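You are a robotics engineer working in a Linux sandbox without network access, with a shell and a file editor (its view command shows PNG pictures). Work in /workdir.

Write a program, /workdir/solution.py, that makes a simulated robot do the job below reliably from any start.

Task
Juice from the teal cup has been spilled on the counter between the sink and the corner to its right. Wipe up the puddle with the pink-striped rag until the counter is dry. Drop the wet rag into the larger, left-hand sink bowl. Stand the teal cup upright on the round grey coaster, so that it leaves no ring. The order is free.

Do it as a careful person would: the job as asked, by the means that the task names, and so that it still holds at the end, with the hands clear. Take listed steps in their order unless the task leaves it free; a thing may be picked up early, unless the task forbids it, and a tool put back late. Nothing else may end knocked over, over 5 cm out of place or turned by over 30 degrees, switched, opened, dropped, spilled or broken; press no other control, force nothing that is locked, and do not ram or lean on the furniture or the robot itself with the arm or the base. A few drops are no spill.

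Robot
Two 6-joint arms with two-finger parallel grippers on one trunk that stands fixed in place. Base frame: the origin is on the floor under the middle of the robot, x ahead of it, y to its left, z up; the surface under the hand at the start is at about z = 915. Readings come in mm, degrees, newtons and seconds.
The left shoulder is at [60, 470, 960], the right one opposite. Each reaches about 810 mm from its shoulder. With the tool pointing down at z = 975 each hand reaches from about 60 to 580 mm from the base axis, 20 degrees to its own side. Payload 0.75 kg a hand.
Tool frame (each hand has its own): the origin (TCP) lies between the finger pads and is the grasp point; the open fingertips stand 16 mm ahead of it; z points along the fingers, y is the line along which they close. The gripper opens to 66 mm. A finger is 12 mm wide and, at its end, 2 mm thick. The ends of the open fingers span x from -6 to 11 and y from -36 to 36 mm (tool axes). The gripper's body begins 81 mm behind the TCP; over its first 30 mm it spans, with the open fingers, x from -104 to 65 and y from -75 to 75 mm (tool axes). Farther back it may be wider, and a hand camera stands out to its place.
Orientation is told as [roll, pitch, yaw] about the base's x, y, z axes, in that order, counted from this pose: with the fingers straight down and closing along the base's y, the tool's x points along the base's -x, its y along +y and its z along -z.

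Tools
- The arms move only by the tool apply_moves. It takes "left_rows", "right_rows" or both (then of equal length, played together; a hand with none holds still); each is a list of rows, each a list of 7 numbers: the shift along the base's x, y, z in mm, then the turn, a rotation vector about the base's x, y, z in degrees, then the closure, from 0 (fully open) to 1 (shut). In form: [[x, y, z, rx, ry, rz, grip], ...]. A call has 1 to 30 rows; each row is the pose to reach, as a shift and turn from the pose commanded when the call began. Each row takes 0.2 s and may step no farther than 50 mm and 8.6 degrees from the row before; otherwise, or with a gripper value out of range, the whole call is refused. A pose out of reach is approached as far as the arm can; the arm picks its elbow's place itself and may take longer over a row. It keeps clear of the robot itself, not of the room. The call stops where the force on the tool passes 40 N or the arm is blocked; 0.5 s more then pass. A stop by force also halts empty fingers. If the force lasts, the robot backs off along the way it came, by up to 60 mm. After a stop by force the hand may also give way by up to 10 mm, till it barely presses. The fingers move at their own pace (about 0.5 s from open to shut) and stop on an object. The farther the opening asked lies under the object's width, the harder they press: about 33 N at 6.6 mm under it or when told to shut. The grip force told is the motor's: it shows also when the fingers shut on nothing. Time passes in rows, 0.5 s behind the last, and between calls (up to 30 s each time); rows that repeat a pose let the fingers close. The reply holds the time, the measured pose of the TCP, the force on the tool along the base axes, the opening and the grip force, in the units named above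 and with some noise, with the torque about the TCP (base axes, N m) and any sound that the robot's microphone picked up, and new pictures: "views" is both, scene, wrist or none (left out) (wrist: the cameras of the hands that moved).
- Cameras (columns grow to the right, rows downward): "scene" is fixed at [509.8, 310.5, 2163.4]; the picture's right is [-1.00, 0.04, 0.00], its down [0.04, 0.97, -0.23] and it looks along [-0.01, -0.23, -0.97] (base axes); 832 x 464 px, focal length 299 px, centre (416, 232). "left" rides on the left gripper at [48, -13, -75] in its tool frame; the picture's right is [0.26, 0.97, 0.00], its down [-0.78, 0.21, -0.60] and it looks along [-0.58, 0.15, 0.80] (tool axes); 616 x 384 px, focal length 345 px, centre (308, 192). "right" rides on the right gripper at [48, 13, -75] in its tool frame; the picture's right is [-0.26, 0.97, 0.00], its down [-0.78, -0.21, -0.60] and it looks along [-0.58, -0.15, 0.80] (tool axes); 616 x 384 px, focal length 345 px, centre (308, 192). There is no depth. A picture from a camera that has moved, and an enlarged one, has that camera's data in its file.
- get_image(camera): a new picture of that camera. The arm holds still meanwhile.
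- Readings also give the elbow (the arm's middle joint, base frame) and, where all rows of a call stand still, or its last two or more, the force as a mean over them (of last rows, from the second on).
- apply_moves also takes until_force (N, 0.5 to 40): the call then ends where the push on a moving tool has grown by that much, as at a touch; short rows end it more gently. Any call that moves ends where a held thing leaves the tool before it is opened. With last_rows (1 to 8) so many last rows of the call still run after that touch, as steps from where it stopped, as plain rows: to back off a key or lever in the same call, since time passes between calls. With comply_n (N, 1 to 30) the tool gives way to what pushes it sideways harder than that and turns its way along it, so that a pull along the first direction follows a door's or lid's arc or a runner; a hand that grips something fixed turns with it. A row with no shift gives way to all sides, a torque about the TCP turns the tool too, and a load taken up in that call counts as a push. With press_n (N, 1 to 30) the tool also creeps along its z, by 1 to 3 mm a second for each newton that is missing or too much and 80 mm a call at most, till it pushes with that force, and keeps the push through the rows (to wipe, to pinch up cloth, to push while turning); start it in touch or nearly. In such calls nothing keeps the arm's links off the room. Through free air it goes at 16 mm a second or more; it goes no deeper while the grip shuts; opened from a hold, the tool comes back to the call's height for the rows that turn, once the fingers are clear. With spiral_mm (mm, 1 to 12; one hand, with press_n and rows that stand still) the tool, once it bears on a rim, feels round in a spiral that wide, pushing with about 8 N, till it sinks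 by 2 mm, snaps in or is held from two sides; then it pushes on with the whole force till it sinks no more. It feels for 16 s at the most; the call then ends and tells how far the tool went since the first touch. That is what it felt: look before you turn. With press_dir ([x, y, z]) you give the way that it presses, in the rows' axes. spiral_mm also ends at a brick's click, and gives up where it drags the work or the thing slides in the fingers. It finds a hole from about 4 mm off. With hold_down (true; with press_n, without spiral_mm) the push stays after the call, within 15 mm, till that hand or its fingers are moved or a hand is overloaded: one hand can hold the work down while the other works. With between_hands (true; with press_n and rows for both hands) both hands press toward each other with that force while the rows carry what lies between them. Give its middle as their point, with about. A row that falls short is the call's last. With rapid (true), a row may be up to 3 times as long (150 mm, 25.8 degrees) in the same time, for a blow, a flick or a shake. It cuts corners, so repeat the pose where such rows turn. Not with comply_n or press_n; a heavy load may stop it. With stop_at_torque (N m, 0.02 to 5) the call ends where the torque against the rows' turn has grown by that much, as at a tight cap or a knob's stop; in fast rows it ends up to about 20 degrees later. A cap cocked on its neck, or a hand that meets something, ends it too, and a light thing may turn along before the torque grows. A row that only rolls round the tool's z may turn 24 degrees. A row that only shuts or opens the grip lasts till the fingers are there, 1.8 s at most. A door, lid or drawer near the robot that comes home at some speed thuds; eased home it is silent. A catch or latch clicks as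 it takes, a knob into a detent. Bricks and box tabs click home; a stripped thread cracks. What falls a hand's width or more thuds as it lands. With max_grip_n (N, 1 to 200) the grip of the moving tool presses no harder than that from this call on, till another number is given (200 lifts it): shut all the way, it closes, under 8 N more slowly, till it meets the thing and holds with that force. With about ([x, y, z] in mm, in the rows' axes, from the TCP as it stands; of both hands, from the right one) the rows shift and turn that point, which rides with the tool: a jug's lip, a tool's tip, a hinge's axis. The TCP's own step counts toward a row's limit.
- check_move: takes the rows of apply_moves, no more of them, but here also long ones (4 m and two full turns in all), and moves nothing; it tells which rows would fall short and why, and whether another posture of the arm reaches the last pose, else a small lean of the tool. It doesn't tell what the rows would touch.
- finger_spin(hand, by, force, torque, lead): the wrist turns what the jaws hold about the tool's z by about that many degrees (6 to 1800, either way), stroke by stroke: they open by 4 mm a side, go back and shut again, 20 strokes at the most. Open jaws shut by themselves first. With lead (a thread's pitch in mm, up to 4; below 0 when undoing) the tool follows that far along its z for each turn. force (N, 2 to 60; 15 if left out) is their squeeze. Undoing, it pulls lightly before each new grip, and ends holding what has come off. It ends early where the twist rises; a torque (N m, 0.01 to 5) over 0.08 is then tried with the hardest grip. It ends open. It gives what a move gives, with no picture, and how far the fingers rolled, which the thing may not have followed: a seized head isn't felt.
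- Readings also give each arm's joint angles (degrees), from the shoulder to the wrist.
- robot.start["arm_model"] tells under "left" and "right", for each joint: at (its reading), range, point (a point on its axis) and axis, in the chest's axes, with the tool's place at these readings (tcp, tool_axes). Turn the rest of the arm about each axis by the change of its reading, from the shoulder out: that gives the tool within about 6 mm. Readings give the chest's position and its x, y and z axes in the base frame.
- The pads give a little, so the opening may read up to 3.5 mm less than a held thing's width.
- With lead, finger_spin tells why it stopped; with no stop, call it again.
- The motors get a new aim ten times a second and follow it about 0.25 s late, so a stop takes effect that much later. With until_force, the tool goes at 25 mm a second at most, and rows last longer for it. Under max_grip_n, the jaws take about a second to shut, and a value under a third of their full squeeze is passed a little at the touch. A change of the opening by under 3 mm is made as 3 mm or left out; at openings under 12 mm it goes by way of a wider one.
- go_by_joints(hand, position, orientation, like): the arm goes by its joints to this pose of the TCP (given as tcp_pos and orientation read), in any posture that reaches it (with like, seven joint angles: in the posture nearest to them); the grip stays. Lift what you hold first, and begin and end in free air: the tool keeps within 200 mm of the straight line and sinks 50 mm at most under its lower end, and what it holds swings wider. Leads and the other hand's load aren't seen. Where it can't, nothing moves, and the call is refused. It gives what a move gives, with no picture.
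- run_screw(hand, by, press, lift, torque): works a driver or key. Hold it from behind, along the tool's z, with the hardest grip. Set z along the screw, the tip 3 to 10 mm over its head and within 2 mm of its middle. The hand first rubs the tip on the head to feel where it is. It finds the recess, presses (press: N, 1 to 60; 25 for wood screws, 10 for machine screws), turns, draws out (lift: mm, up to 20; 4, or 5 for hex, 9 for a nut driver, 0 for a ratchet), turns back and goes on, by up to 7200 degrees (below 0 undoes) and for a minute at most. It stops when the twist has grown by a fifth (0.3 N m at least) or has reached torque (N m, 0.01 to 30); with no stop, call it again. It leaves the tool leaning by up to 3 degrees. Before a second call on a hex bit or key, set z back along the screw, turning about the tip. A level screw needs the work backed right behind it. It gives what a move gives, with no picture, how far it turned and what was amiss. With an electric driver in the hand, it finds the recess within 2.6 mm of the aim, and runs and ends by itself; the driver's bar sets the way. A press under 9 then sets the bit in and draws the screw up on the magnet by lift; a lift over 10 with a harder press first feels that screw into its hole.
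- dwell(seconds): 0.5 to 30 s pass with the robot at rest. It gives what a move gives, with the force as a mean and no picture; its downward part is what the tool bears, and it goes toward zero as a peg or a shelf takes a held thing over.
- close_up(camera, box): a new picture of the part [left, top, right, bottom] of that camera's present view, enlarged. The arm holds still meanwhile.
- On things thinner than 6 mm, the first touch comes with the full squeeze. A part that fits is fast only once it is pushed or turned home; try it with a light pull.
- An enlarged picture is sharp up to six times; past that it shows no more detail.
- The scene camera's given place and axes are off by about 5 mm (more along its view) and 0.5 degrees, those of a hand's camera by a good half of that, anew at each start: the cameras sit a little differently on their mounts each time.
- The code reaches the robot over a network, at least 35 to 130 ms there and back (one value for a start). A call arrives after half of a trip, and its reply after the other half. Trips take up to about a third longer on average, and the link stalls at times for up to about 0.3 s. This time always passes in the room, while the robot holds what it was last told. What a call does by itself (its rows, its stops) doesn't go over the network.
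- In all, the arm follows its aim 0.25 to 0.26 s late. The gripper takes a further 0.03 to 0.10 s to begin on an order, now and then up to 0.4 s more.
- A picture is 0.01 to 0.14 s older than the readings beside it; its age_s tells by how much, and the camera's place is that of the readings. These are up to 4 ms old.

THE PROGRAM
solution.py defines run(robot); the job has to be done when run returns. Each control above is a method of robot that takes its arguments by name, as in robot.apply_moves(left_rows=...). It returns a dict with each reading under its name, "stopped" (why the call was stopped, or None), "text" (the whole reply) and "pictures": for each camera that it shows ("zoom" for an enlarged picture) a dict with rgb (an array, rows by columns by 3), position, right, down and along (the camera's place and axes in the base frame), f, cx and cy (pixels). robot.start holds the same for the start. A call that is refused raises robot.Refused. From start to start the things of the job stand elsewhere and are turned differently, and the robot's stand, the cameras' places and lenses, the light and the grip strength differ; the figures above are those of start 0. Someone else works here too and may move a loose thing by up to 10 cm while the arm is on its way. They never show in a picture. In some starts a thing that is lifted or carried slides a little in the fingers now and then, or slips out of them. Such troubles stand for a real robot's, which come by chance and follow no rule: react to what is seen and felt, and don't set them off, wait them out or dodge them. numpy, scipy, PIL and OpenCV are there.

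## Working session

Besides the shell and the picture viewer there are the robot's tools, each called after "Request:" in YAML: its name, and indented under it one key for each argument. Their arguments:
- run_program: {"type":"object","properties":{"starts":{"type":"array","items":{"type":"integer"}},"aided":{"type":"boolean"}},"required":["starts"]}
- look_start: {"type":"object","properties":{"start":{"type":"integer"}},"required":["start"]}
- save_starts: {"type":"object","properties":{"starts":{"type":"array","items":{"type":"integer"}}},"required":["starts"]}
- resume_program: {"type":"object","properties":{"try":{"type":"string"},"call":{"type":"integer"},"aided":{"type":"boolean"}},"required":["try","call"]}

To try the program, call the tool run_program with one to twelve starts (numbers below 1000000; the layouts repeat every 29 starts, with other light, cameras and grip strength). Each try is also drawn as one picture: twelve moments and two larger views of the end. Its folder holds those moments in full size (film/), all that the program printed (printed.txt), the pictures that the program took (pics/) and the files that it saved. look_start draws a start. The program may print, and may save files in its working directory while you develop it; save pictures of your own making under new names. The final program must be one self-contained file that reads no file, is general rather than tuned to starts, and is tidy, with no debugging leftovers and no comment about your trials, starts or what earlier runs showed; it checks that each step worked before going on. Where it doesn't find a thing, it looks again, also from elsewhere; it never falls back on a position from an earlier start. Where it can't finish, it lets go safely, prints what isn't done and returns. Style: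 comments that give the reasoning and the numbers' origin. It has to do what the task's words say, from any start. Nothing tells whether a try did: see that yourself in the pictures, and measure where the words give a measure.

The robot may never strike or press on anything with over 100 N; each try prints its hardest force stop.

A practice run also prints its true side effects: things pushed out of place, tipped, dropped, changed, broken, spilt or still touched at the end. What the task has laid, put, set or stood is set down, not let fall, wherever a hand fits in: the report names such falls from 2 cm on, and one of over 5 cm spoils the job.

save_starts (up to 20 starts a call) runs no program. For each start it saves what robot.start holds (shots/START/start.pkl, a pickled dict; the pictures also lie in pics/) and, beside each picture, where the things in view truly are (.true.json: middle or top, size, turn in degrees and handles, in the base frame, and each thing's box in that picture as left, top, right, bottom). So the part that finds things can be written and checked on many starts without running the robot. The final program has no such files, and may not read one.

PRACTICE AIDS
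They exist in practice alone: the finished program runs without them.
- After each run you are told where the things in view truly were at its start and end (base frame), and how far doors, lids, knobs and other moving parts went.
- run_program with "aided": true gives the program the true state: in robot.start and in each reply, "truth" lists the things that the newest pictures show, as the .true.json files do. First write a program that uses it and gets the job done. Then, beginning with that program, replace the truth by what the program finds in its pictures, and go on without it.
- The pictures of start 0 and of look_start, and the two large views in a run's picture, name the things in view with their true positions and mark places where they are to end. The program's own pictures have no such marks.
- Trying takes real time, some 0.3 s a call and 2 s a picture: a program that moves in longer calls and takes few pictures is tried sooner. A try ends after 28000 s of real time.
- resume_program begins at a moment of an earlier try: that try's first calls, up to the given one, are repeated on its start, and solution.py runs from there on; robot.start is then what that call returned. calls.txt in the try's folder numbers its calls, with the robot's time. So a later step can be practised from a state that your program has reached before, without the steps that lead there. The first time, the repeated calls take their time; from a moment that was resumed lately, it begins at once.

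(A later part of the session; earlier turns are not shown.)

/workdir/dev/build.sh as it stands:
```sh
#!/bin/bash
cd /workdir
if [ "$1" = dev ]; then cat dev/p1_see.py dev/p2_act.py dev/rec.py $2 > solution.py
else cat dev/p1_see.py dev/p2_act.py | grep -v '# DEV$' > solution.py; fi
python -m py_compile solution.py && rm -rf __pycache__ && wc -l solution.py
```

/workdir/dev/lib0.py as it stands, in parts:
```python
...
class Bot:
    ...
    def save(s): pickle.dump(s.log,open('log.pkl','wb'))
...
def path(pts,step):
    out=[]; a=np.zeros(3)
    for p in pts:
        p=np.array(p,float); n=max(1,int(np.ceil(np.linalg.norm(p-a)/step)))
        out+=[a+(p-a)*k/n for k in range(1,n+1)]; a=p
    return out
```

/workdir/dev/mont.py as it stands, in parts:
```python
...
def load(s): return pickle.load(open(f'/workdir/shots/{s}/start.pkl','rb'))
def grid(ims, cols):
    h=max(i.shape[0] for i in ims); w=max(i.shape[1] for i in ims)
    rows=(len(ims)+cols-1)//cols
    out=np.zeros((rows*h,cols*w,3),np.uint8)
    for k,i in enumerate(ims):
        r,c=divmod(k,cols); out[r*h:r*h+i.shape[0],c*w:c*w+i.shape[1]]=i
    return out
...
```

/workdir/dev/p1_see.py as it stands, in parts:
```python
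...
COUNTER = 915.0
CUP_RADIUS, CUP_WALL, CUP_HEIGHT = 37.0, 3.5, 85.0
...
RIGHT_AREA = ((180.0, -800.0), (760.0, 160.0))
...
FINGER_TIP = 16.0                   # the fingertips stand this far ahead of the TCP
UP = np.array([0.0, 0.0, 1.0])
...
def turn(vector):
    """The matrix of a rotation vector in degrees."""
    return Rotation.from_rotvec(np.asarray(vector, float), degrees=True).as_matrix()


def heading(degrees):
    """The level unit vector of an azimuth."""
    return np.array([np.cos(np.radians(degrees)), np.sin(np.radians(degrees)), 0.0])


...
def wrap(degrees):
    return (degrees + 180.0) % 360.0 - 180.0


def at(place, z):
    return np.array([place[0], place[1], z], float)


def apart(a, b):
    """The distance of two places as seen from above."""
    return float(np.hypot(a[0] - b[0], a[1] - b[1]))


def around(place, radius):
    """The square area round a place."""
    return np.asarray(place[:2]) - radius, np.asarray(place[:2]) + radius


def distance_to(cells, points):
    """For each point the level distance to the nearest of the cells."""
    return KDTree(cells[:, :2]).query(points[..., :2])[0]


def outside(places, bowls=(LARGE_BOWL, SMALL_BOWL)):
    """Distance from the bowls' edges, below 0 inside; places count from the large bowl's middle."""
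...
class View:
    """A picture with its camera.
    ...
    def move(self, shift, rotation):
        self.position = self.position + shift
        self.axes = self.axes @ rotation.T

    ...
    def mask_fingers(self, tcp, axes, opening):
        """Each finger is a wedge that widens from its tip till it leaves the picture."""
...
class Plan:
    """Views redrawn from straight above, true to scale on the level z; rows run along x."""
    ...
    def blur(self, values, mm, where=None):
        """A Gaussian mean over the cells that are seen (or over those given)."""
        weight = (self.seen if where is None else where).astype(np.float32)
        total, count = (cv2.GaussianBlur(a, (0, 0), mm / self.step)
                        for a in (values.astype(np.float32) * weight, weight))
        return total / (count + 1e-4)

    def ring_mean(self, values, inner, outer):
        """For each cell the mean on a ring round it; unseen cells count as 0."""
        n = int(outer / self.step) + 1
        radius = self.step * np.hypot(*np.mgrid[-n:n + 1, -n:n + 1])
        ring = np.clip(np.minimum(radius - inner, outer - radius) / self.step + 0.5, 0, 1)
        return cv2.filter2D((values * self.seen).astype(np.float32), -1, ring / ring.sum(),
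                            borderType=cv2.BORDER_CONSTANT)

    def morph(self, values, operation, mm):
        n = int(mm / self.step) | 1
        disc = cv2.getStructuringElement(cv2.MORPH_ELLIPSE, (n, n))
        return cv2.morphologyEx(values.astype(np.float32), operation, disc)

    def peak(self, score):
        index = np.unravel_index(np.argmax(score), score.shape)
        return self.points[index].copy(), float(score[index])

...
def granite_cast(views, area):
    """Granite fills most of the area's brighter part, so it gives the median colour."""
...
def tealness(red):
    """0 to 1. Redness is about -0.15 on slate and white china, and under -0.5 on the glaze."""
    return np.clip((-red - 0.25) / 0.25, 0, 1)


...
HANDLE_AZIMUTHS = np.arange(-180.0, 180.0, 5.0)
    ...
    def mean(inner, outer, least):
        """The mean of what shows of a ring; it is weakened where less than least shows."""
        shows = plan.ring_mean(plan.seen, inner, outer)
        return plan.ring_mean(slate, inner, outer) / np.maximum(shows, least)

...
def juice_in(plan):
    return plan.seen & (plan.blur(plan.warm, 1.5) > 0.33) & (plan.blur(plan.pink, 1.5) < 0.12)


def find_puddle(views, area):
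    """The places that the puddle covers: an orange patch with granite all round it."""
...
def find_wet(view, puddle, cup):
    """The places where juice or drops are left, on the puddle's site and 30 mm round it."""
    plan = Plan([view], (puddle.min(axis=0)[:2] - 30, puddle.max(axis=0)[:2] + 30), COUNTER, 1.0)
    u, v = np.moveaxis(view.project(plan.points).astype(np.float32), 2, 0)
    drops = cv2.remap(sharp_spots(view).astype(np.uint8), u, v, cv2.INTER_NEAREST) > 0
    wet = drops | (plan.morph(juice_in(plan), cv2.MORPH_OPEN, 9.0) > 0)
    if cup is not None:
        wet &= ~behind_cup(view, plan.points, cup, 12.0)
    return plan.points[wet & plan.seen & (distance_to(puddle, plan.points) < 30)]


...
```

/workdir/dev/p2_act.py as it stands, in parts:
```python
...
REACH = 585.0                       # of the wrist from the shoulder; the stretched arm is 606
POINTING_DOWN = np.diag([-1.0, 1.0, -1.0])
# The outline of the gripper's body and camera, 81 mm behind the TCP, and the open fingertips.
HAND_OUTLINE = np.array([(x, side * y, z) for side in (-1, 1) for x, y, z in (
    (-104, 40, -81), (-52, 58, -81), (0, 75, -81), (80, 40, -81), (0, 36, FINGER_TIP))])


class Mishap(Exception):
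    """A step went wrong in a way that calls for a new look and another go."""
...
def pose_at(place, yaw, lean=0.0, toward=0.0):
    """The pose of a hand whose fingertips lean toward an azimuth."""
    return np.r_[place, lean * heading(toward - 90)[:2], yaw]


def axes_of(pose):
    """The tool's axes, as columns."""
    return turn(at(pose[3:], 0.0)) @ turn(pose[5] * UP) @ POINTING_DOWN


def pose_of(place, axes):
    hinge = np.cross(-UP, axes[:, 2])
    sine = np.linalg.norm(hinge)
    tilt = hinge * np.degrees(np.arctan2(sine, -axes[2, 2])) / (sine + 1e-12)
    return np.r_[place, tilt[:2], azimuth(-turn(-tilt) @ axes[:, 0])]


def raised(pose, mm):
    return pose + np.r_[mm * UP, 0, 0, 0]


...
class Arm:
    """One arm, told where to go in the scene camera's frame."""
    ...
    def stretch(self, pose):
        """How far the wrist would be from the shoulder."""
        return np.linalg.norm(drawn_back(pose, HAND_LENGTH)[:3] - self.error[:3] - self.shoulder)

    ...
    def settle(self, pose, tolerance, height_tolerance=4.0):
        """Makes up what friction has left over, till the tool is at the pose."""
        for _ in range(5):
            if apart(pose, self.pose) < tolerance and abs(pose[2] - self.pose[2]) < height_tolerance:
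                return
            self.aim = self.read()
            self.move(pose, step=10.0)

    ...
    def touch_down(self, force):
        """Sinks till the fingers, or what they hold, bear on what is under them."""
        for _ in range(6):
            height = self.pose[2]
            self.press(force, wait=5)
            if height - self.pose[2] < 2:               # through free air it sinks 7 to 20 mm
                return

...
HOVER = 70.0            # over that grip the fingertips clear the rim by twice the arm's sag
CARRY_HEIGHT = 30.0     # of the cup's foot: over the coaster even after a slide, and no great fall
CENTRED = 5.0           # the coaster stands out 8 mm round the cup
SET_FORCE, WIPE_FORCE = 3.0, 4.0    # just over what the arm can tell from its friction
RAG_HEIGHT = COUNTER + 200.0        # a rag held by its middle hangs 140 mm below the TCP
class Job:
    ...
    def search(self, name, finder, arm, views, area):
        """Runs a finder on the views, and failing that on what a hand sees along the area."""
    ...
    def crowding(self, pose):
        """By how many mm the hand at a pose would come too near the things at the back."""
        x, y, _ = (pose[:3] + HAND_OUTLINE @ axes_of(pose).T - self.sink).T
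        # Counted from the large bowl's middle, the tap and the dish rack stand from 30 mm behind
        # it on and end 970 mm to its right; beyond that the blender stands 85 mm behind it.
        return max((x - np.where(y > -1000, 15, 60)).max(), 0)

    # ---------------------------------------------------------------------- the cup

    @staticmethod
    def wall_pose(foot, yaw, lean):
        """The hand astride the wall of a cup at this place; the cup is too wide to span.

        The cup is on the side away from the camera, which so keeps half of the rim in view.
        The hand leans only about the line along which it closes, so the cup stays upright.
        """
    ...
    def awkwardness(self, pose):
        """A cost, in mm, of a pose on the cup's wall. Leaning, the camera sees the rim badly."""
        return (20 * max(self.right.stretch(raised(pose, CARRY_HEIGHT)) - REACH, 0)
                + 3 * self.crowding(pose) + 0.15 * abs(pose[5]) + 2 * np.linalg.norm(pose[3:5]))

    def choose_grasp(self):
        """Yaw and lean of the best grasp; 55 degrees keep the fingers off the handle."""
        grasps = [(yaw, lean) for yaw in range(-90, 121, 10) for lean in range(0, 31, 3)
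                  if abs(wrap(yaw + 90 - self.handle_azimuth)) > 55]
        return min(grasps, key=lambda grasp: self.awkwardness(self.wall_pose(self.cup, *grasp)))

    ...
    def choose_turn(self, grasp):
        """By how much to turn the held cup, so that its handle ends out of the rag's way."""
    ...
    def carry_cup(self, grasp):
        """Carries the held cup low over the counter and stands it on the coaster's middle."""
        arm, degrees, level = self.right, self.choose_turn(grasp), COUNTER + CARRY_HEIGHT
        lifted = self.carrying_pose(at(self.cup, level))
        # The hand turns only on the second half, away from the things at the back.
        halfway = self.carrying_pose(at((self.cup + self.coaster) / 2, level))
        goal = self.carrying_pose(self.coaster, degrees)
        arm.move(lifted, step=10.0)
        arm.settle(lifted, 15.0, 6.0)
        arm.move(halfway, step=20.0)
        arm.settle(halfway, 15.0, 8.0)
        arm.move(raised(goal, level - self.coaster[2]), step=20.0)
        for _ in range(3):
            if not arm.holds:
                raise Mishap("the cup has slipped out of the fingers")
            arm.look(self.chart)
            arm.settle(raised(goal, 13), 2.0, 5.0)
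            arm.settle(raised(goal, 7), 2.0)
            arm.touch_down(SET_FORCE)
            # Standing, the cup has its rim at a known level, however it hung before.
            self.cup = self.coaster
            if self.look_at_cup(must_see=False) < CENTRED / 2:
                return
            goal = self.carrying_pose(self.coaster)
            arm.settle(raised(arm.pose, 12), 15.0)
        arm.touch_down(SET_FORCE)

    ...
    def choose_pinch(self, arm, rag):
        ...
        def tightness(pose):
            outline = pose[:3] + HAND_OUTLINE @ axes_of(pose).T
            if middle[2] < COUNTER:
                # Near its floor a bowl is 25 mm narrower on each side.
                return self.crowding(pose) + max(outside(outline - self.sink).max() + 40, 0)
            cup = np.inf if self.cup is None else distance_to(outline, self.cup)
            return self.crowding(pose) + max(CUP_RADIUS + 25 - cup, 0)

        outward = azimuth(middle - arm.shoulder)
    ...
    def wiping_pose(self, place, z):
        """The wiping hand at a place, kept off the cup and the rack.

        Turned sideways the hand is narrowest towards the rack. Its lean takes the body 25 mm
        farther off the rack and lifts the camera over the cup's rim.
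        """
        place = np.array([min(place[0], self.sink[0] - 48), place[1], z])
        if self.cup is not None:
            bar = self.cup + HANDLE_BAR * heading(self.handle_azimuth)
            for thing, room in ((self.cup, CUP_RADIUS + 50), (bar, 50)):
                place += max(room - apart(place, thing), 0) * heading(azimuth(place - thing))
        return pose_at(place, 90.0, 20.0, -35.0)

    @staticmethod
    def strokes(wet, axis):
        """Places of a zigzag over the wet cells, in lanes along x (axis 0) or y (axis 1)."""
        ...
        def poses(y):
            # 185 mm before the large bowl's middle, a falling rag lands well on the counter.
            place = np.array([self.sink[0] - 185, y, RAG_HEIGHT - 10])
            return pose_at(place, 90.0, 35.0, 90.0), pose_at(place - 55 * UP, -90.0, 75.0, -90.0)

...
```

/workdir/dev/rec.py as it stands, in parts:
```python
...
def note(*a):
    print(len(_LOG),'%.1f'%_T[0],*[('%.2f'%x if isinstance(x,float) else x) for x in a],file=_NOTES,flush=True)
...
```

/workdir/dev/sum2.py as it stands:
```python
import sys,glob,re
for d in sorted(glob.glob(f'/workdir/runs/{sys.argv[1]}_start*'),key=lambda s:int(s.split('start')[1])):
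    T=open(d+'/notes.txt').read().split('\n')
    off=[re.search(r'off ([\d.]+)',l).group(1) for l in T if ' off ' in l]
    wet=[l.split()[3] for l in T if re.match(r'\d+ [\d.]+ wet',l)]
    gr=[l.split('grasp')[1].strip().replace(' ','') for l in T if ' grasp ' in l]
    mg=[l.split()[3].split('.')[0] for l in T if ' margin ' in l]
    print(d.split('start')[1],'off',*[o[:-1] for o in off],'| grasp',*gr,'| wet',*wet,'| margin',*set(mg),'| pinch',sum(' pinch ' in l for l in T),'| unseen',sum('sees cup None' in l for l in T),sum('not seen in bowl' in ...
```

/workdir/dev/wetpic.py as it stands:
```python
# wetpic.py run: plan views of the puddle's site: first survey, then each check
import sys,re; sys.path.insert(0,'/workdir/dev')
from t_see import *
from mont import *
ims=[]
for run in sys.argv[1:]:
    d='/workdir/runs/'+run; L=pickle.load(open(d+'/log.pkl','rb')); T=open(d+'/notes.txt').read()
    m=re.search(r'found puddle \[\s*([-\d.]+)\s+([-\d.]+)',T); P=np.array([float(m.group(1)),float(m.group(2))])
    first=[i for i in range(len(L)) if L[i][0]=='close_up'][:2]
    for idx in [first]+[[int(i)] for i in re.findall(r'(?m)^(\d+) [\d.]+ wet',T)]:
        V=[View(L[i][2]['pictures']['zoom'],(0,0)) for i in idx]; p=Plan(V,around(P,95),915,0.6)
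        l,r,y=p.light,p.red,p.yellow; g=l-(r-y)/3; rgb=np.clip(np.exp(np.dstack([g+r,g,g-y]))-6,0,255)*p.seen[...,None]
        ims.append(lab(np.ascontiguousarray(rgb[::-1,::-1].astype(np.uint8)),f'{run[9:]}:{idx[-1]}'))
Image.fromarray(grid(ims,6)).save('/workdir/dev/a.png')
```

```bash
cd /workdir && python - <<'E'
import sys; sys.path.insert(0,'/workdir/dev')
from mont import *
ims=[np.array(Image.open(f).convert('RGB')) for f in ('runs/011_start33/film/08_145s.png','runs/011_start33/film/09_167s.png')]
import pickle
L=pickle.load(open('runs/011_start40/log.pkl','rb'))
ims+=[cv2.resize(L[i][2]['pictures']['right']['rgb'],(640,400)) for i in (23,28)]
Image.fromarray(grid(ims,2)).save('dev/a.png')
E
```

```text
(no output)
```

View /workdir/dev/a.png

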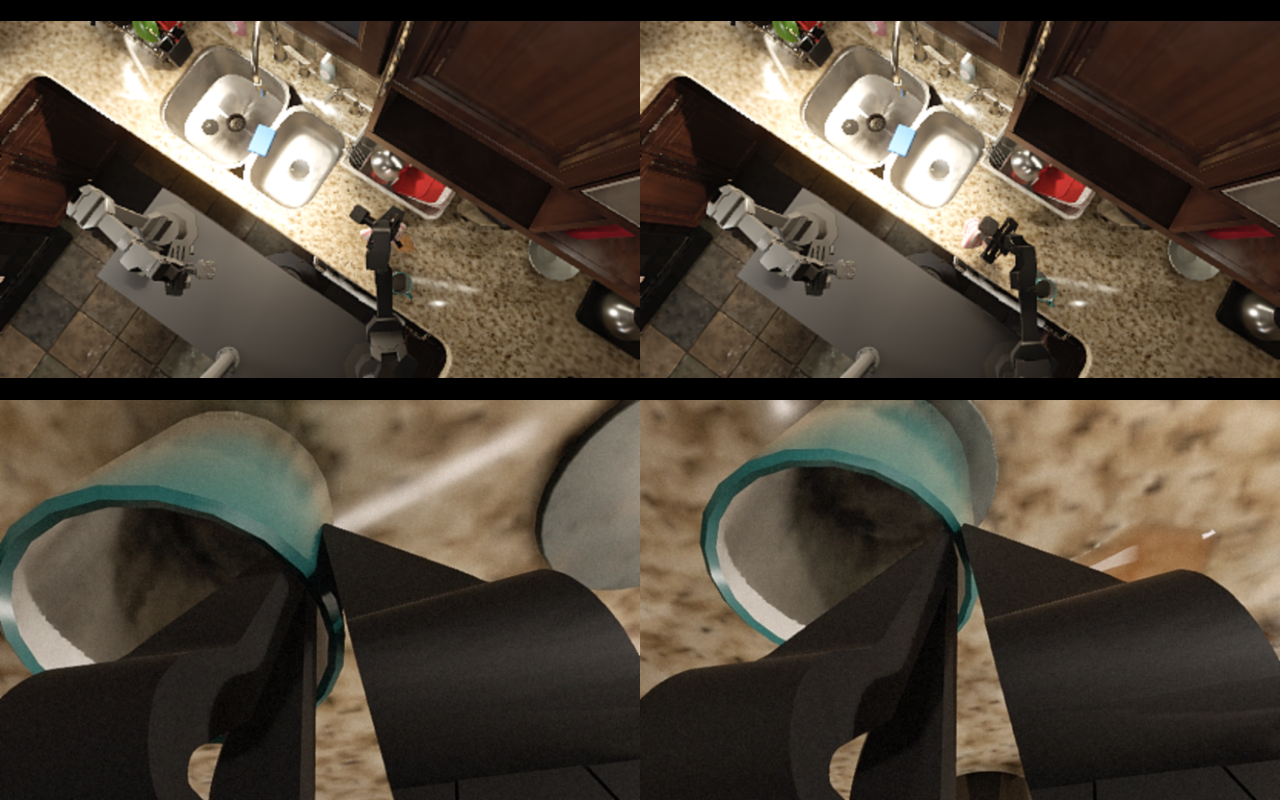

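```bash
cd /workdir && cat > dev/t_place.py <<'E'
import sys,glob,re,numpy as np
np.set_printoptions(precision=1,suppress=True)
def vec(s): return np.array([float(x) for x in s.split()])
for d in sorted(glob.glob(f'/workdir/runs/{sys.argv[1]}_start*')):
    seen=None;zg=None;n=0;first=None;piv=None
    for l in open(d+'/notes.txt'):
        m=re.search(r'hand sees cup \[(.*?)\]',l)
        if m:
            c=vec(m.group(1))
            if zg is not None and piv is None: piv=c-seen
            seen=c; n+=zg is not None
        m=re.search(r'right look (\w+) error \[(.*?)\]',l)
        if m: reg=m.group(1); err=vec(m.group(2))
        m=re.search(r' at \[(.*?)\] open ([\d.]+)',l)
        if m and ' right ' in l:
            p=vec(m.group(1)); o=float(m.group(2))
            if o<12 and zg is None: zg=p[2]; n=0; piv=None; pg=p
            if o<12: last=p; ol=o
        m=re.search(r'\d cup \[(.*?)\] coaster \[(.*?)\]',l)
        if m:
            if zg is not None and n>0:
                c,k=vec(m.group(1)),vec(m.group(2)); a=np.radians(last[5]); R=np.array([[np.cos(a),np.sin(a)],[-np.sin(a),np.cos(a)]])
                print(d[-2:],'yaw %4.0f'%last[5],'hand',R@(seen-k)[:2],'after',R@(c-k)[:2],'dz %.1f'%(last[2]-zg),'dtilt',(last-pg)[3:5],'n',n-1,'reg',reg,'ez %.0f'%err[2],'piv',piv[:2],'op',ol)
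            zg=None
E
python dev/t_place.py 011
```

```text
29 yaw   30 hand [1.1 2.8] after [ 3.1 -4.7] dz 6.0 dtilt [-0.2 -1. ] n 1 reg None ez -3 piv [-4.  1.] op 3.6
29 yaw   -0 hand [-0.5  1.5] after [ 2.5 -1. ] dz 0.8 dtilt [-0.1 -0.9] n 1 reg 10 ez -1 piv [ 1. -1.] op 3.4
31 yaw   40 hand [-0.6 -0.8] after [ 5.5 -5.9] dz 6.9 dtilt [ 0.8 -2. ] n 2 reg None ez -2 piv [-0.5 -0.5] op 3.6
31 yaw   40 hand [-0.8  0.6] after [2.2 2.7] dz 0.1 dtilt [ 0.4 -1.8] n 2 reg None ez 4 piv [-0.5 -2.5] op 3.9
33 yaw   30 hand [  41.7 -243.5] after [-8.3 -3.3] dz 4.4 dtilt [ 0.3 -0.9] n 0 reg None ez -5 piv [-7.5 -2.5] op 4.0
33 yaw   -1 hand [-0.5 -1.5] after [ 3.1 -4. ] dz 0.9 dtilt [-0.1 -0.1] n 1 reg None ez -0 piv [-5.5 -2.5] op 5.4
33 yaw   -0 hand [0.5 2.5] after [4.5 4.5] dz 10.6 dtilt [ 0. -1.] n 2 reg 6 ez 5 piv [-5. -5.] op 5.4
33 yaw   -0 hand [ 0. -1.] after [ 3. -2.] dz 0.0 dtilt [ 0.4 -0.9] n 1 reg None ez 2 piv [-6.  -2.5] op 3.6
33 yaw    0 hand [ 1.  -0.5] after [2. 3.] dz 7.5 dtilt [ 0.2 -0.4] n 1 reg 12 ez 4 piv [-7.5 -2.5] op 5.8
40 yaw   -0 hand [ -39.1 -167.7] after [-7.5 -9. ] dz 26.3 dtilt [ 0.7 -1.4] n 0 reg 15 ez -2 piv [-2.5  0.5] op 3.9
40 yaw   -0 hand [-0.  1.] after [ 2. -3.] dz 0.1 dtilt [-0.1 -0.2] n 1 reg None ez -5 piv [-1.5  2.5] op 4.6
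42 yaw   40 hand [-1.1  0.3] after [-0.1  5.3] dz 6.3 dtilt [ 0.  -0.2] n 1 reg None ez -4 piv [-1.5 -2. ] op 3.5
42 yaw   -1 hand [-0.   0.5] after [ 4.6 -2.9] dz 0.4 dtilt [ 0.2 -0.8] n 1 reg None ez -4 piv [-3.   1.5] op 3.5
42 yaw   -0 hand [-1.   0.5] after [ 1. -3.] dz -0.2 dtilt [ 0.4 -1.1] n 1 reg 9 ez -3 piv [-1.5  2.5] op 3.9
43 yaw   80 hand [ 0.1 -0.5] after [-3.7 -2.2] dz 6.6 dtilt [-0.2  0. ] n 1 reg None ez 3 piv [-5.5 -9. ] op 3.8
44 yaw   -0 hand [-0.5  2.5] after [4.5 0.5] dz 6.1 dtilt [-0.2 -0.1] n 1 reg 7 ez 2 piv [-1.5 -3.5] op 5.1
47 yaw   -0 hand [-0.   1.5] after [ 4.5 -3.5] dz 6.3 dtilt [ 1.4 -3.7] n 3 reg 9 ez -3 piv [-6.  -2.5] op 4.9
47 yaw   -0 hand [-0.5  1. ] after [ 0.5 -3. ] dz 3.7 dtilt [ 0.2 -0.6] n 1 reg 9 ez -4 piv [-6.5 -0.5] op 5.6
52 yaw   -1 hand [ 0.  -0.5] after [ 0.5 -3.5] dz -0.2 dtilt [0. 0.] n 1 reg None ez -2 piv [-8.  -3.5] op 3.7
53 yaw  119 hand [1.4 1.5] after [-0.6  0.9] dz 6.2 dtilt [ 0.4 -1.1] n 2 reg None ez 0 piv [ 2.5 -4. ] op 4.7
54 yaw   40 hand [1.  1.1] after [ 1.4 -3.8] dz 5.8 dtilt [0.2 0. ] n 1 reg None ez -2 piv [1. 2.] op 3.2
55 yaw    0 hand [-1.5  0.5] after [-2.  -6.5] dz 6.6 dtilt [ 1.2 -1.8] n 2 reg 9 ez -4 piv [-7.   0.5] op 4.7
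55 yaw   -0 hand [0.5 0.5] after [ 3.5 -3.5] dz 0.4 dtilt [ 0.  -0.2] n 1 reg 10 ez -5 piv [-3.5  0.5] op 3.4
```

```bash
cd /workdir && cat > dev/t_level.py <<'E'
import sys,glob,re,pickle
exec(open('/workdir/dev/p1_see.py').read()+''.join(l for l in open('/workdir/dev/p2_act.py') if not l.rstrip().endswith('# DEV')))
np.set_printoptions(precision=1,suppress=True)
def vec(s): return np.array([float(x) for x in s.split()])
def hand_view(L,i,err,cast):
    o=[L[j][2] for j in range(i) if 'right_tcp_pos' in L[j][2]][-1]
    read=pose_of(o['right_tcp_pos'],Rotation.from_euler('xyz',o['right_orientation'],degrees=True).as_matrix()@POINTING_DOWN)
    v=View(L[i][2]['pictures']['right'],(0,0)); cam=v.position; v.mask_fingers(read[:3],axes_of(read),o['right_opening'])
    pose=read+err; R=axes_of(pose)@axes_of(read).T; v.move(pose[:3]+R@(cam-read[:3])-cam,R)
    v.cast=cast if cast is not None else granite_cast([v],around(pose,300)); return v,pose
def rimfit(v,c):
    best=[]
    inner=CUP_RADIUS-CUP_WALL
    for dz in range(-24,13,2):
        plan=Plan([v],around(c,62),c[2]+CUP_HEIGHT+dz,0.5); teal=tealness(plan.red); shows=plan.ring_mean(plan.seen,inner,CUP_RADIUS)
        rim,s=plan.peak((plan.ring_mean(teal,inner,CUP_RADIUS)-plan.ring_mean(teal,inner-5.5,inner-1.5))/np.maximum(shows,0.55)); best.append((s,dz,rim))
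    return max(best,key=lambda b:b[0]),[b for b in best if b[1]==0][0]
if __name__=='__main__':
  A=[];B=[]
  for d in sorted(glob.glob(f'/workdir/runs/{sys.argv[1]}_start*')):
    L=pickle.load(open(d+'/log.pkl','rb')); cast=None; last=None
    for l in open(d+'/notes.txt'):
        m=re.search(r'^(\d+) \S+ right look (\w+) error \[(.*?)\]',l)
        if m:
            i,err=int(m.group(1)),vec(m.group(3))
            if cast is None: cast=hand_view(L,i,err,None)[0].cast
        m=re.search(r'hand sees cup \[(.*?)\]',l)
        if m: last=(i,err,vec(m.group(1)))
        m=re.search(r'\d cup \[(.*?)\] coaster \[(.*?)\]',l)
        if m and last is not None and apart(last[2],vec(m.group(1)))<15:
            c=vec(m.group(1)); v,pose=hand_view(L,last[0],last[1],cast); b,z=rimfit(v,last[2]); R=turn(-pose[5]*UP)
            A.append((R@(z[2]-c))[:2]); B.append((R@(b[2]-c))[:2])
            print(d[-2:],last[0],'ez %.0f'%last[1][2],'fixed %.2f'%z[0],A[-1],'fit %.2f'%b[0],b[1],B[-1]); last=None
  print(np.mean(A,0),np.std(A,0),np.mean(B,0),np.std(B,0))
E
python dev/t_level.py 011
```

```text
29 31 ez -3 fixed 0.36 [-2.   7.5] fit 0.43 -14 [ 2.2 -4.2]
29 58 ez -1 fixed 0.48 [-3.   2.5] fit 0.48 0 [-3.   2.5]
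31 38 ez -2 fixed 0.44 [-6.1  5.2] fit 0.47 -8 [-4.8 -1.8]
31 77 ez 4 fixed 0.39 [-3.  -2.1] fit 0.41 -8 [-1.3 -8.6]
33 58 ez -0 fixed 0.35 [-3.5  2.4] fit 0.43 -20 [ -0.9 -10. ]
33 95 ez 5 fixed 0.52 [-4. -2.] fit 0.59 6 [-4.5  2. ]
33 123 ez 2 fixed 0.40 [-3.  1.] fit 0.44 -12 [-2.  -5.5]
33 195 ez 4 fixed 0.44 [-1.  -3.5] fit 0.46 -6 [-0.5 -7. ]
40 59 ez -5 fixed 0.48 [-2.  4.] fit 0.49 -4 [-1.5  1. ]
42 32 ez -4 fixed 0.47 [-1. -5.] fit 0.47 0 [-1. -5.]
42 59 ez -4 fixed 0.49 [-4.6  3.4] fit 0.51 -4 [-4.   0.4]
42 86 ez -3 fixed 0.51 [-2.   3.5] fit 0.51 -4 [-1.5  0.5]
43 32 ez 3 fixed 0.34 [4.3 1.8] fit 0.36 -12 [ 5.4 -4.6]
44 36 ez 2 fixed 0.39 [-5.  2.] fit 0.45 -14 [ -0.9 -10. ]
47 51 ez -3 fixed 0.40 [-4.5  5. ] fit 0.46 -16 [-1.5 -5.5]
47 77 ez -4 fixed 0.46 [-1.  4.] fit 0.48 -14 [ 0.5 -4.5]
52 64 ez -2 fixed 0.34 [-0.5  3. ] fit 0.41 -18 [ 1.6 -9. ]
53 52 ez 0 fixed 0.42 [2.  0.6] fit 0.43 -4 [ 2.3 -3. ]
54 32 ez -2 fixed 0.37 [-0.4  4.9] fit 0.39 -24 [ 5.7 -8.8]
55 42 ez -4 fixed 0.33 [0.5 7. ] fit 0.43 -22 [ 3.5 -6. ]
55 69 ez -5 fixed 0.42 [-3.  4.] fit 0.46 -14 [-1.  -5.5]
[-2.   2.3] [2.4 3.2] [-0.3 -4.4] [2.8 3.8]
```

```bash
cd /workdir && python - <<'E'
p='dev/p2_act.py'; s=open(p).read()
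def rep(a,b):
    global s
    assert s.count(a)==1,(s.count(a),a); s=s.replace(a,b)
rep('''# The outline of the gripper's body and camera, 81 mm behind the TCP, and the open fingertips.
HAND_OUTLINE = np.array([(x, side * y, z) for side in (-1, 1) for x, y, z in (
    (-104, 40, -81), (-52, 58, -81), (0, 75, -81), (80, 40, -81), (0, 36, FINGER_TIP))])
''','''# Points on the hand (tool axes): the front of its body, its camera and the open fingers.
HAND_OUTLINE = np.array([(x, side * y, z) for side in (-1, 1) for x, y, z in (
    (-104, 40, -81), (-104, 0, -81), (-60, 58, -81), (-55, 15, -81), (-20, 75, -81), (20, 75, -81),
    (55, 55, -81), (80, 35, -81), (70, 18, -60), (0, 55, -35), (0, 36, FINGER_TIP))])
''')
rep('''def raised(pose, mm):''','''def outline_of(pose):
    return pose[:3] + HAND_OUTLINE @ axes_of(pose).T


def raised(pose, mm):''')
rep('''CARRY_HEIGHT = 30.0     # of the cup's foot: over the coaster even after a slide, and no great fall
CENTRED = 5.0           # the coaster stands out 8 mm round the cup
''','''CARRY_HEIGHT = 40.0     # of the cup's foot: over the coaster even if it slides to the fingertips
CENTRED = 6.0           # the coaster stands out 8 mm round the cup
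''')
rep('''        x, y, _ = (pose[:3] + HAND_OUTLINE @ axes_of(pose).T - self.sink).T
''','''        x, y, _ = (outline_of(pose) - self.sink).T
''')
rep('''        return max((x - np.where(y > -1000, 15, 60)).max(), 0)
''','''        return max((x - np.where(y > -1000, 15, 60)).max(), 0)

    def crowding_cup(self, pose):
        """By how many mm the hand at a pose would come nearer to the cup than 20 mm."""
        if self.cup is None:
            return 0.0
        points = outline_of(pose) - self.cup
        beside = np.linalg.norm(points[:, :2], axis=1) - CUP_RADIUS
        return max(20 - np.maximum(beside, points[:, 2] - CUP_HEIGHT).min(), 0)
''')
rep('''        return (20 * max(self.right.stretch(raised(pose, CARRY_HEIGHT)) - REACH, 0)
''','''        return (20 * max(self.right.stretch(raised(pose, 30)) - REACH, 0)
''')
rep('''        arm.move(lifted, step=10.0)
        arm.settle(lifted, 15.0, 6.0)
        arm.move(halfway, step=20.0)
        arm.settle(halfway, 15.0, 8.0)
''','''        arm.move(lifted, step=10.0)
        arm.settle(lifted, 15.0, 8.0)
        arm.move(halfway, step=20.0)
        arm.settle(halfway, 15.0, 5.0)
''')
rep('''            arm.settle(raised(goal, 13), 2.0, 5.0)
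            arm.settle(raised(goal, 7), 2.0)
            arm.touch_down(SET_FORCE)
''','''            # A cup that has slid in the fingers stands early, so the height isn't insisted on.
            arm.move(raised(goal, 14), step=10.0)
            arm.settle(raised(goal, arm.pose[2] - goal[2]), 2.0, 10.0)
            arm.touch_down(SET_FORCE)
''')
rep('''            outline = pose[:3] + HAND_OUTLINE @ axes_of(pose).T
            if middle[2] < COUNTER:
                # Near its floor a bowl is 25 mm narrower on each side.
                return self.crowding(pose) + max(outside(outline - self.sink).max() + 40, 0)
            cup = np.inf if self.cup is None else distance_to(outline, self.cup)
            return self.crowding(pose) + max(CUP_RADIUS + 25 - cup, 0)
''','''            # Near its floor a bowl is 25 mm narrower on each side; 15 mm more are to spare.
            walls = outside(outline_of(pose) - self.sink).max() + 40 if pose[2] < COUNTER else 0
            return self.crowding(pose) + self.crowding_cup(pose) + max(walls, 0)
''')
rep('''        Turned sideways the hand is narrowest towards the rack. Its lean takes the body 25 mm
        farther off the rack and lifts the camera over the cup's rim.
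        """
''','''        Turned sideways the hand is narrowest towards the rack. It leans as far as it takes to
        keep its body off the rack and over the cup's rim. The wad of cloth gets 50 mm of room.
        """
''')
rep('''        return pose_at(place, 90.0, 20.0, -35.0)
''','''        poses = [np.r_[place, about_x, about_y, 90.0]
                 for about_x in (0, -10, -20) for about_y in (8, 0, -8, -16, -24)]
        return min(poses, key=lambda pose: (self.crowding(pose) + self.crowding_cup(pose)
                                            + max(self.right.stretch(pose) - REACH, 0)
                                            + 0.1 * np.linalg.norm(pose[3:5] + 10)))
''')
open(p,'w').write(s)
p='dev/p1_see.py'; s=open(p).read()
rep('''    wet = drops | (plan.morph(juice_in(plan), cv2.MORPH_OPEN, 9.0) > 0)
''','''    # The granite's brown speckles are nearly as warm as juice, but darker by 0.5 or more.
    shade = plan.light - np.median(plan.light[plan.seen])
    juice = juice_in(plan) & (plan.blur(plan.warm + shade / 4, 1.5) > 0.3)
    wet = drops | (plan.morph(juice, cv2.MORPH_OPEN, 8.0) > 0)
''')
open(p,'w').write(s)
E
cat > dev/t_geo.py <<'E'
import sys,glob,re,pickle,json,time
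exec(open('/workdir/dev/p1_see.py').read()+''.join(l for l in open('/workdir/dev/p2_act.py') if not l.rstrip().endswith('# DEV')))
np.set_printoptions(precision=0,suppress=True,linewidth=200)
class R: pass
def job(s):
    r=R(); r.start=pickle.load(open(f'/workdir/shots/{s}/start.pkl','rb')); j=Job(r)
    T=json.load(open(glob.glob(f'/workdir/shots/{s}/**/*scene*.true.json',recursive=True)[0])); T=T['things'] if isinstance(T,dict) else T
    g={t['name']:t for t in T}; c=g['teal coffee cup']
    j.sink=at(g['sink']['centre'],915); j.cup=at(np.array(c['centre'])-17*heading(c['yaw']),915); j.coaster=at(g['slate coaster']['centre'],921)
    j.handle=-abs(wrap(HANDLE_AZIMUTHS-c['yaw']))
    xy=np.mgrid[-42:43:3,-50:51:3].reshape(2,-1).T; xy=xy[(xy[:,0]/42)**2+(xy[:,1]/50)**2<1]
    j.puddle=j.wet=np.c_[xy+j.sink[:2]+[-75,-888],np.full(len(xy),915)]
    return j
if __name__=='__main__':
  out=[]
  for s in range(29):
    j=job(s); gr=j.choose_grasp(); p=j.wall_pose(j.cup,*gr); dg=j.choose_turn(gr); h=j.handle_azimuth+dg
    cr=j.crowding(p); j.cup=j.coaster; j.handle=-abs(wrap(HANDLE_AZIMUTHS-h))
    t=time.time(); P=[j.wiping_pose(q,944) for q in j.strokes(j.wet,1)+j.strokes(j.wet,0)]; t=time.time()-t
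    D=[a+(b-a)*k for a,b in zip(P,P[1:]) for k in (0,.25,.5,.75)]
    out.append(f'{s}:{gr[0]},{gr[1]},{dg} c{cr:.0f} w{max(map(j.crowding,D)):.0f},{max(map(j.crowding_cup,D)):.0f},{max(map(j.right.stretch,D)):.0f}')
  print('; '.join(out),t)
E
python dev/t_geo.py
cat > dev/t_wet3.py <<'E'
import sys,re,glob; sys.path.insert(0,'/workdir/dev')
from t_see import *
o=[]
for d in sorted(glob.glob('/workdir/runs/01[01]_start*')):
    L=pickle.load(open(d+'/log.pkl','rb')); T=open(d+'/notes.txt').read()
    first=[i for i in range(len(L)) if L[i][0]=='close_up'][:2]
    Z=[L[i][2]['pictures']['zoom'] for i in first]; cast=granite_cast([View(z,(0,0)) for z in Z],RIGHT_AREA); V=[View(z,cast) for z in Z]
    pu=find_puddle(V,RIGHT_AREA); r=[]
    for i,cup in [(int(m.group(1)),re.findall(r'\d cup \[(.*?)\]',T[:m.start()])[-1]) for m in re.finditer(r'(?m)^(\d+) [\d.]+ wet',T)]:
        r.append(len(find_wet(View(L[i][2]['pictures']['zoom'],cast),pu,np.array(cup.split(),float))))
    p=Plan(V,(pu.min(0)[:2]-30,pu.max(0)[:2]+30),915,1.0); sh=p.light-np.median(p.light[p.seen]); j=juice_in(p)&(p.blur(p.warm+sh/4,1.5)>0.3)
    o.append(f'{d[-2:]} {r} full {p.morph(j,cv2.MORPH_OPEN,8.).sum()/len(pu)/2.25:.2f}')
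print('; '.join(o))
E
python dev/t_wet3.py
```

```text
0:30,3,0 c0 w0,0,575; 1:0,0,0 c0 w0,0,553; 2:30,0,0 c0 w1,5,539; 3:20,0,0 c0 w0,0,539; 4:0,0,0 c0 w0,4,553; 5:50,0,0 c0 w0,0,539; 6:0,0,0 c0 w0,0,578; 7:0,0,0 c0 w0,0,539; 8:0,0,0 c0 w0,0,578; 9:0,0,0 c0 w0,0,539; 10:30,0,0 c0 w0,0,490; 11:0,0,0 c0 w0,0,539; 12:10,0,0 c0 w0,0,578; 13:30,0,0 c0 w0,0,539; 14:70,0,0 c0 w0,0,578; 15:20,6,0 c0 w0,0,539; 16:40,0,0 c0 w0,0,539; 17:0,0,0 c0 w0,0,539; 18:0,0,0 c0 w0,0,578; 19:-60,0,0 c0 w0,0,539; 20:40,0,0 c0 w0,0,539; 21:0,0,0 c0 w0,0,539; 22:50,0,0 c0 w0,0,578; 23:10,18,0 c0 w0,0,539; 24:90,0,0 c0 w0,3,539; 25:40,0,0 c0 w0,0,539; 26:0,0,0 c0 w0,0,539; 27:30,0,0 c0 w0,0,539; 28:0,0,0 c0 w0,0,539 0.01588749885559082
t0 [] full 0.95; t2 [] full 0.94; 24 [0] full 0.96; t7 [0, 0] full 0.88; 29 [0] full 0.96; 31 [0, 0] full 0.88; 33 [0] full 0.95; 40 [0] full 0.92; 42 [0] full 0.76; 43 [0, 0, 0, 0, 0] full 0.94; 44 [0] full 0.95; 47 [0] full 0.98; 52 [0] full 0.93; 53 [0, 0] full 0.96; 54 [0] full 0.95; 55 [0] full 0.87
```

```bash
cd /workdir && cat > dev/inject.py <<'E'

import sys as _sys
_mv=Arm.move; _did=[]; _rng=np.random.default_rng()
def _let(self,g=0.0):
    _mv(self,grip=g,wait=4); _mv(self,raised(self.pose,12)); _mv(self,grip=1.0,wait=3)
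def _move(self,*poses,**k):
    f=_sys._getframe(1); fn=f.f_code.co_name; job=f.f_locals.get('self')
    def first(n):
        if n in _did: return False
        _did.append(n); note('INJECT',n); return True
    if fn=='carry_cup' and poses and poses[0] is f.f_locals.get('halfway') and first('cup'):
        _mv(self,*poses,**k); _let(self,0.6); raise Mishap('t')
    if fn=='wipe_once' and k.get('step')==25.0 and first('wipe'):
        _mv(self,*poses,**k); _mv(self,grip=0.0,wait=3); _mv(self,raised(self.pose,60)); _mv(self,grip=1.0,wait=3); return
    if fn=='hand_over' and self.name=='right' and poses and first('give'):
        _mv(self,*poses,**k); _let(self); return
    if fn=='drop_rag' and poses and poses[0] is f.f_locals.get('over') and len(poses)==1:
        for n,lo,hi in (('small',-470,-300),('divider',-270,-200)):
            y=job.sink[1]+_rng.uniform(lo,hi)
            if self.pose[1]<y and first(n):
                a,b=self.pose,poses[0]; _mv(self,a+(b-a)*(y-a[1])/(b[1]-a[1])); _let(self); raise Mishap('t')
    _mv(self,*poses,**k)
Arm.move=_move
E
dev/build.sh dev dev/inject.py
```

```text
1184 solution.py
```

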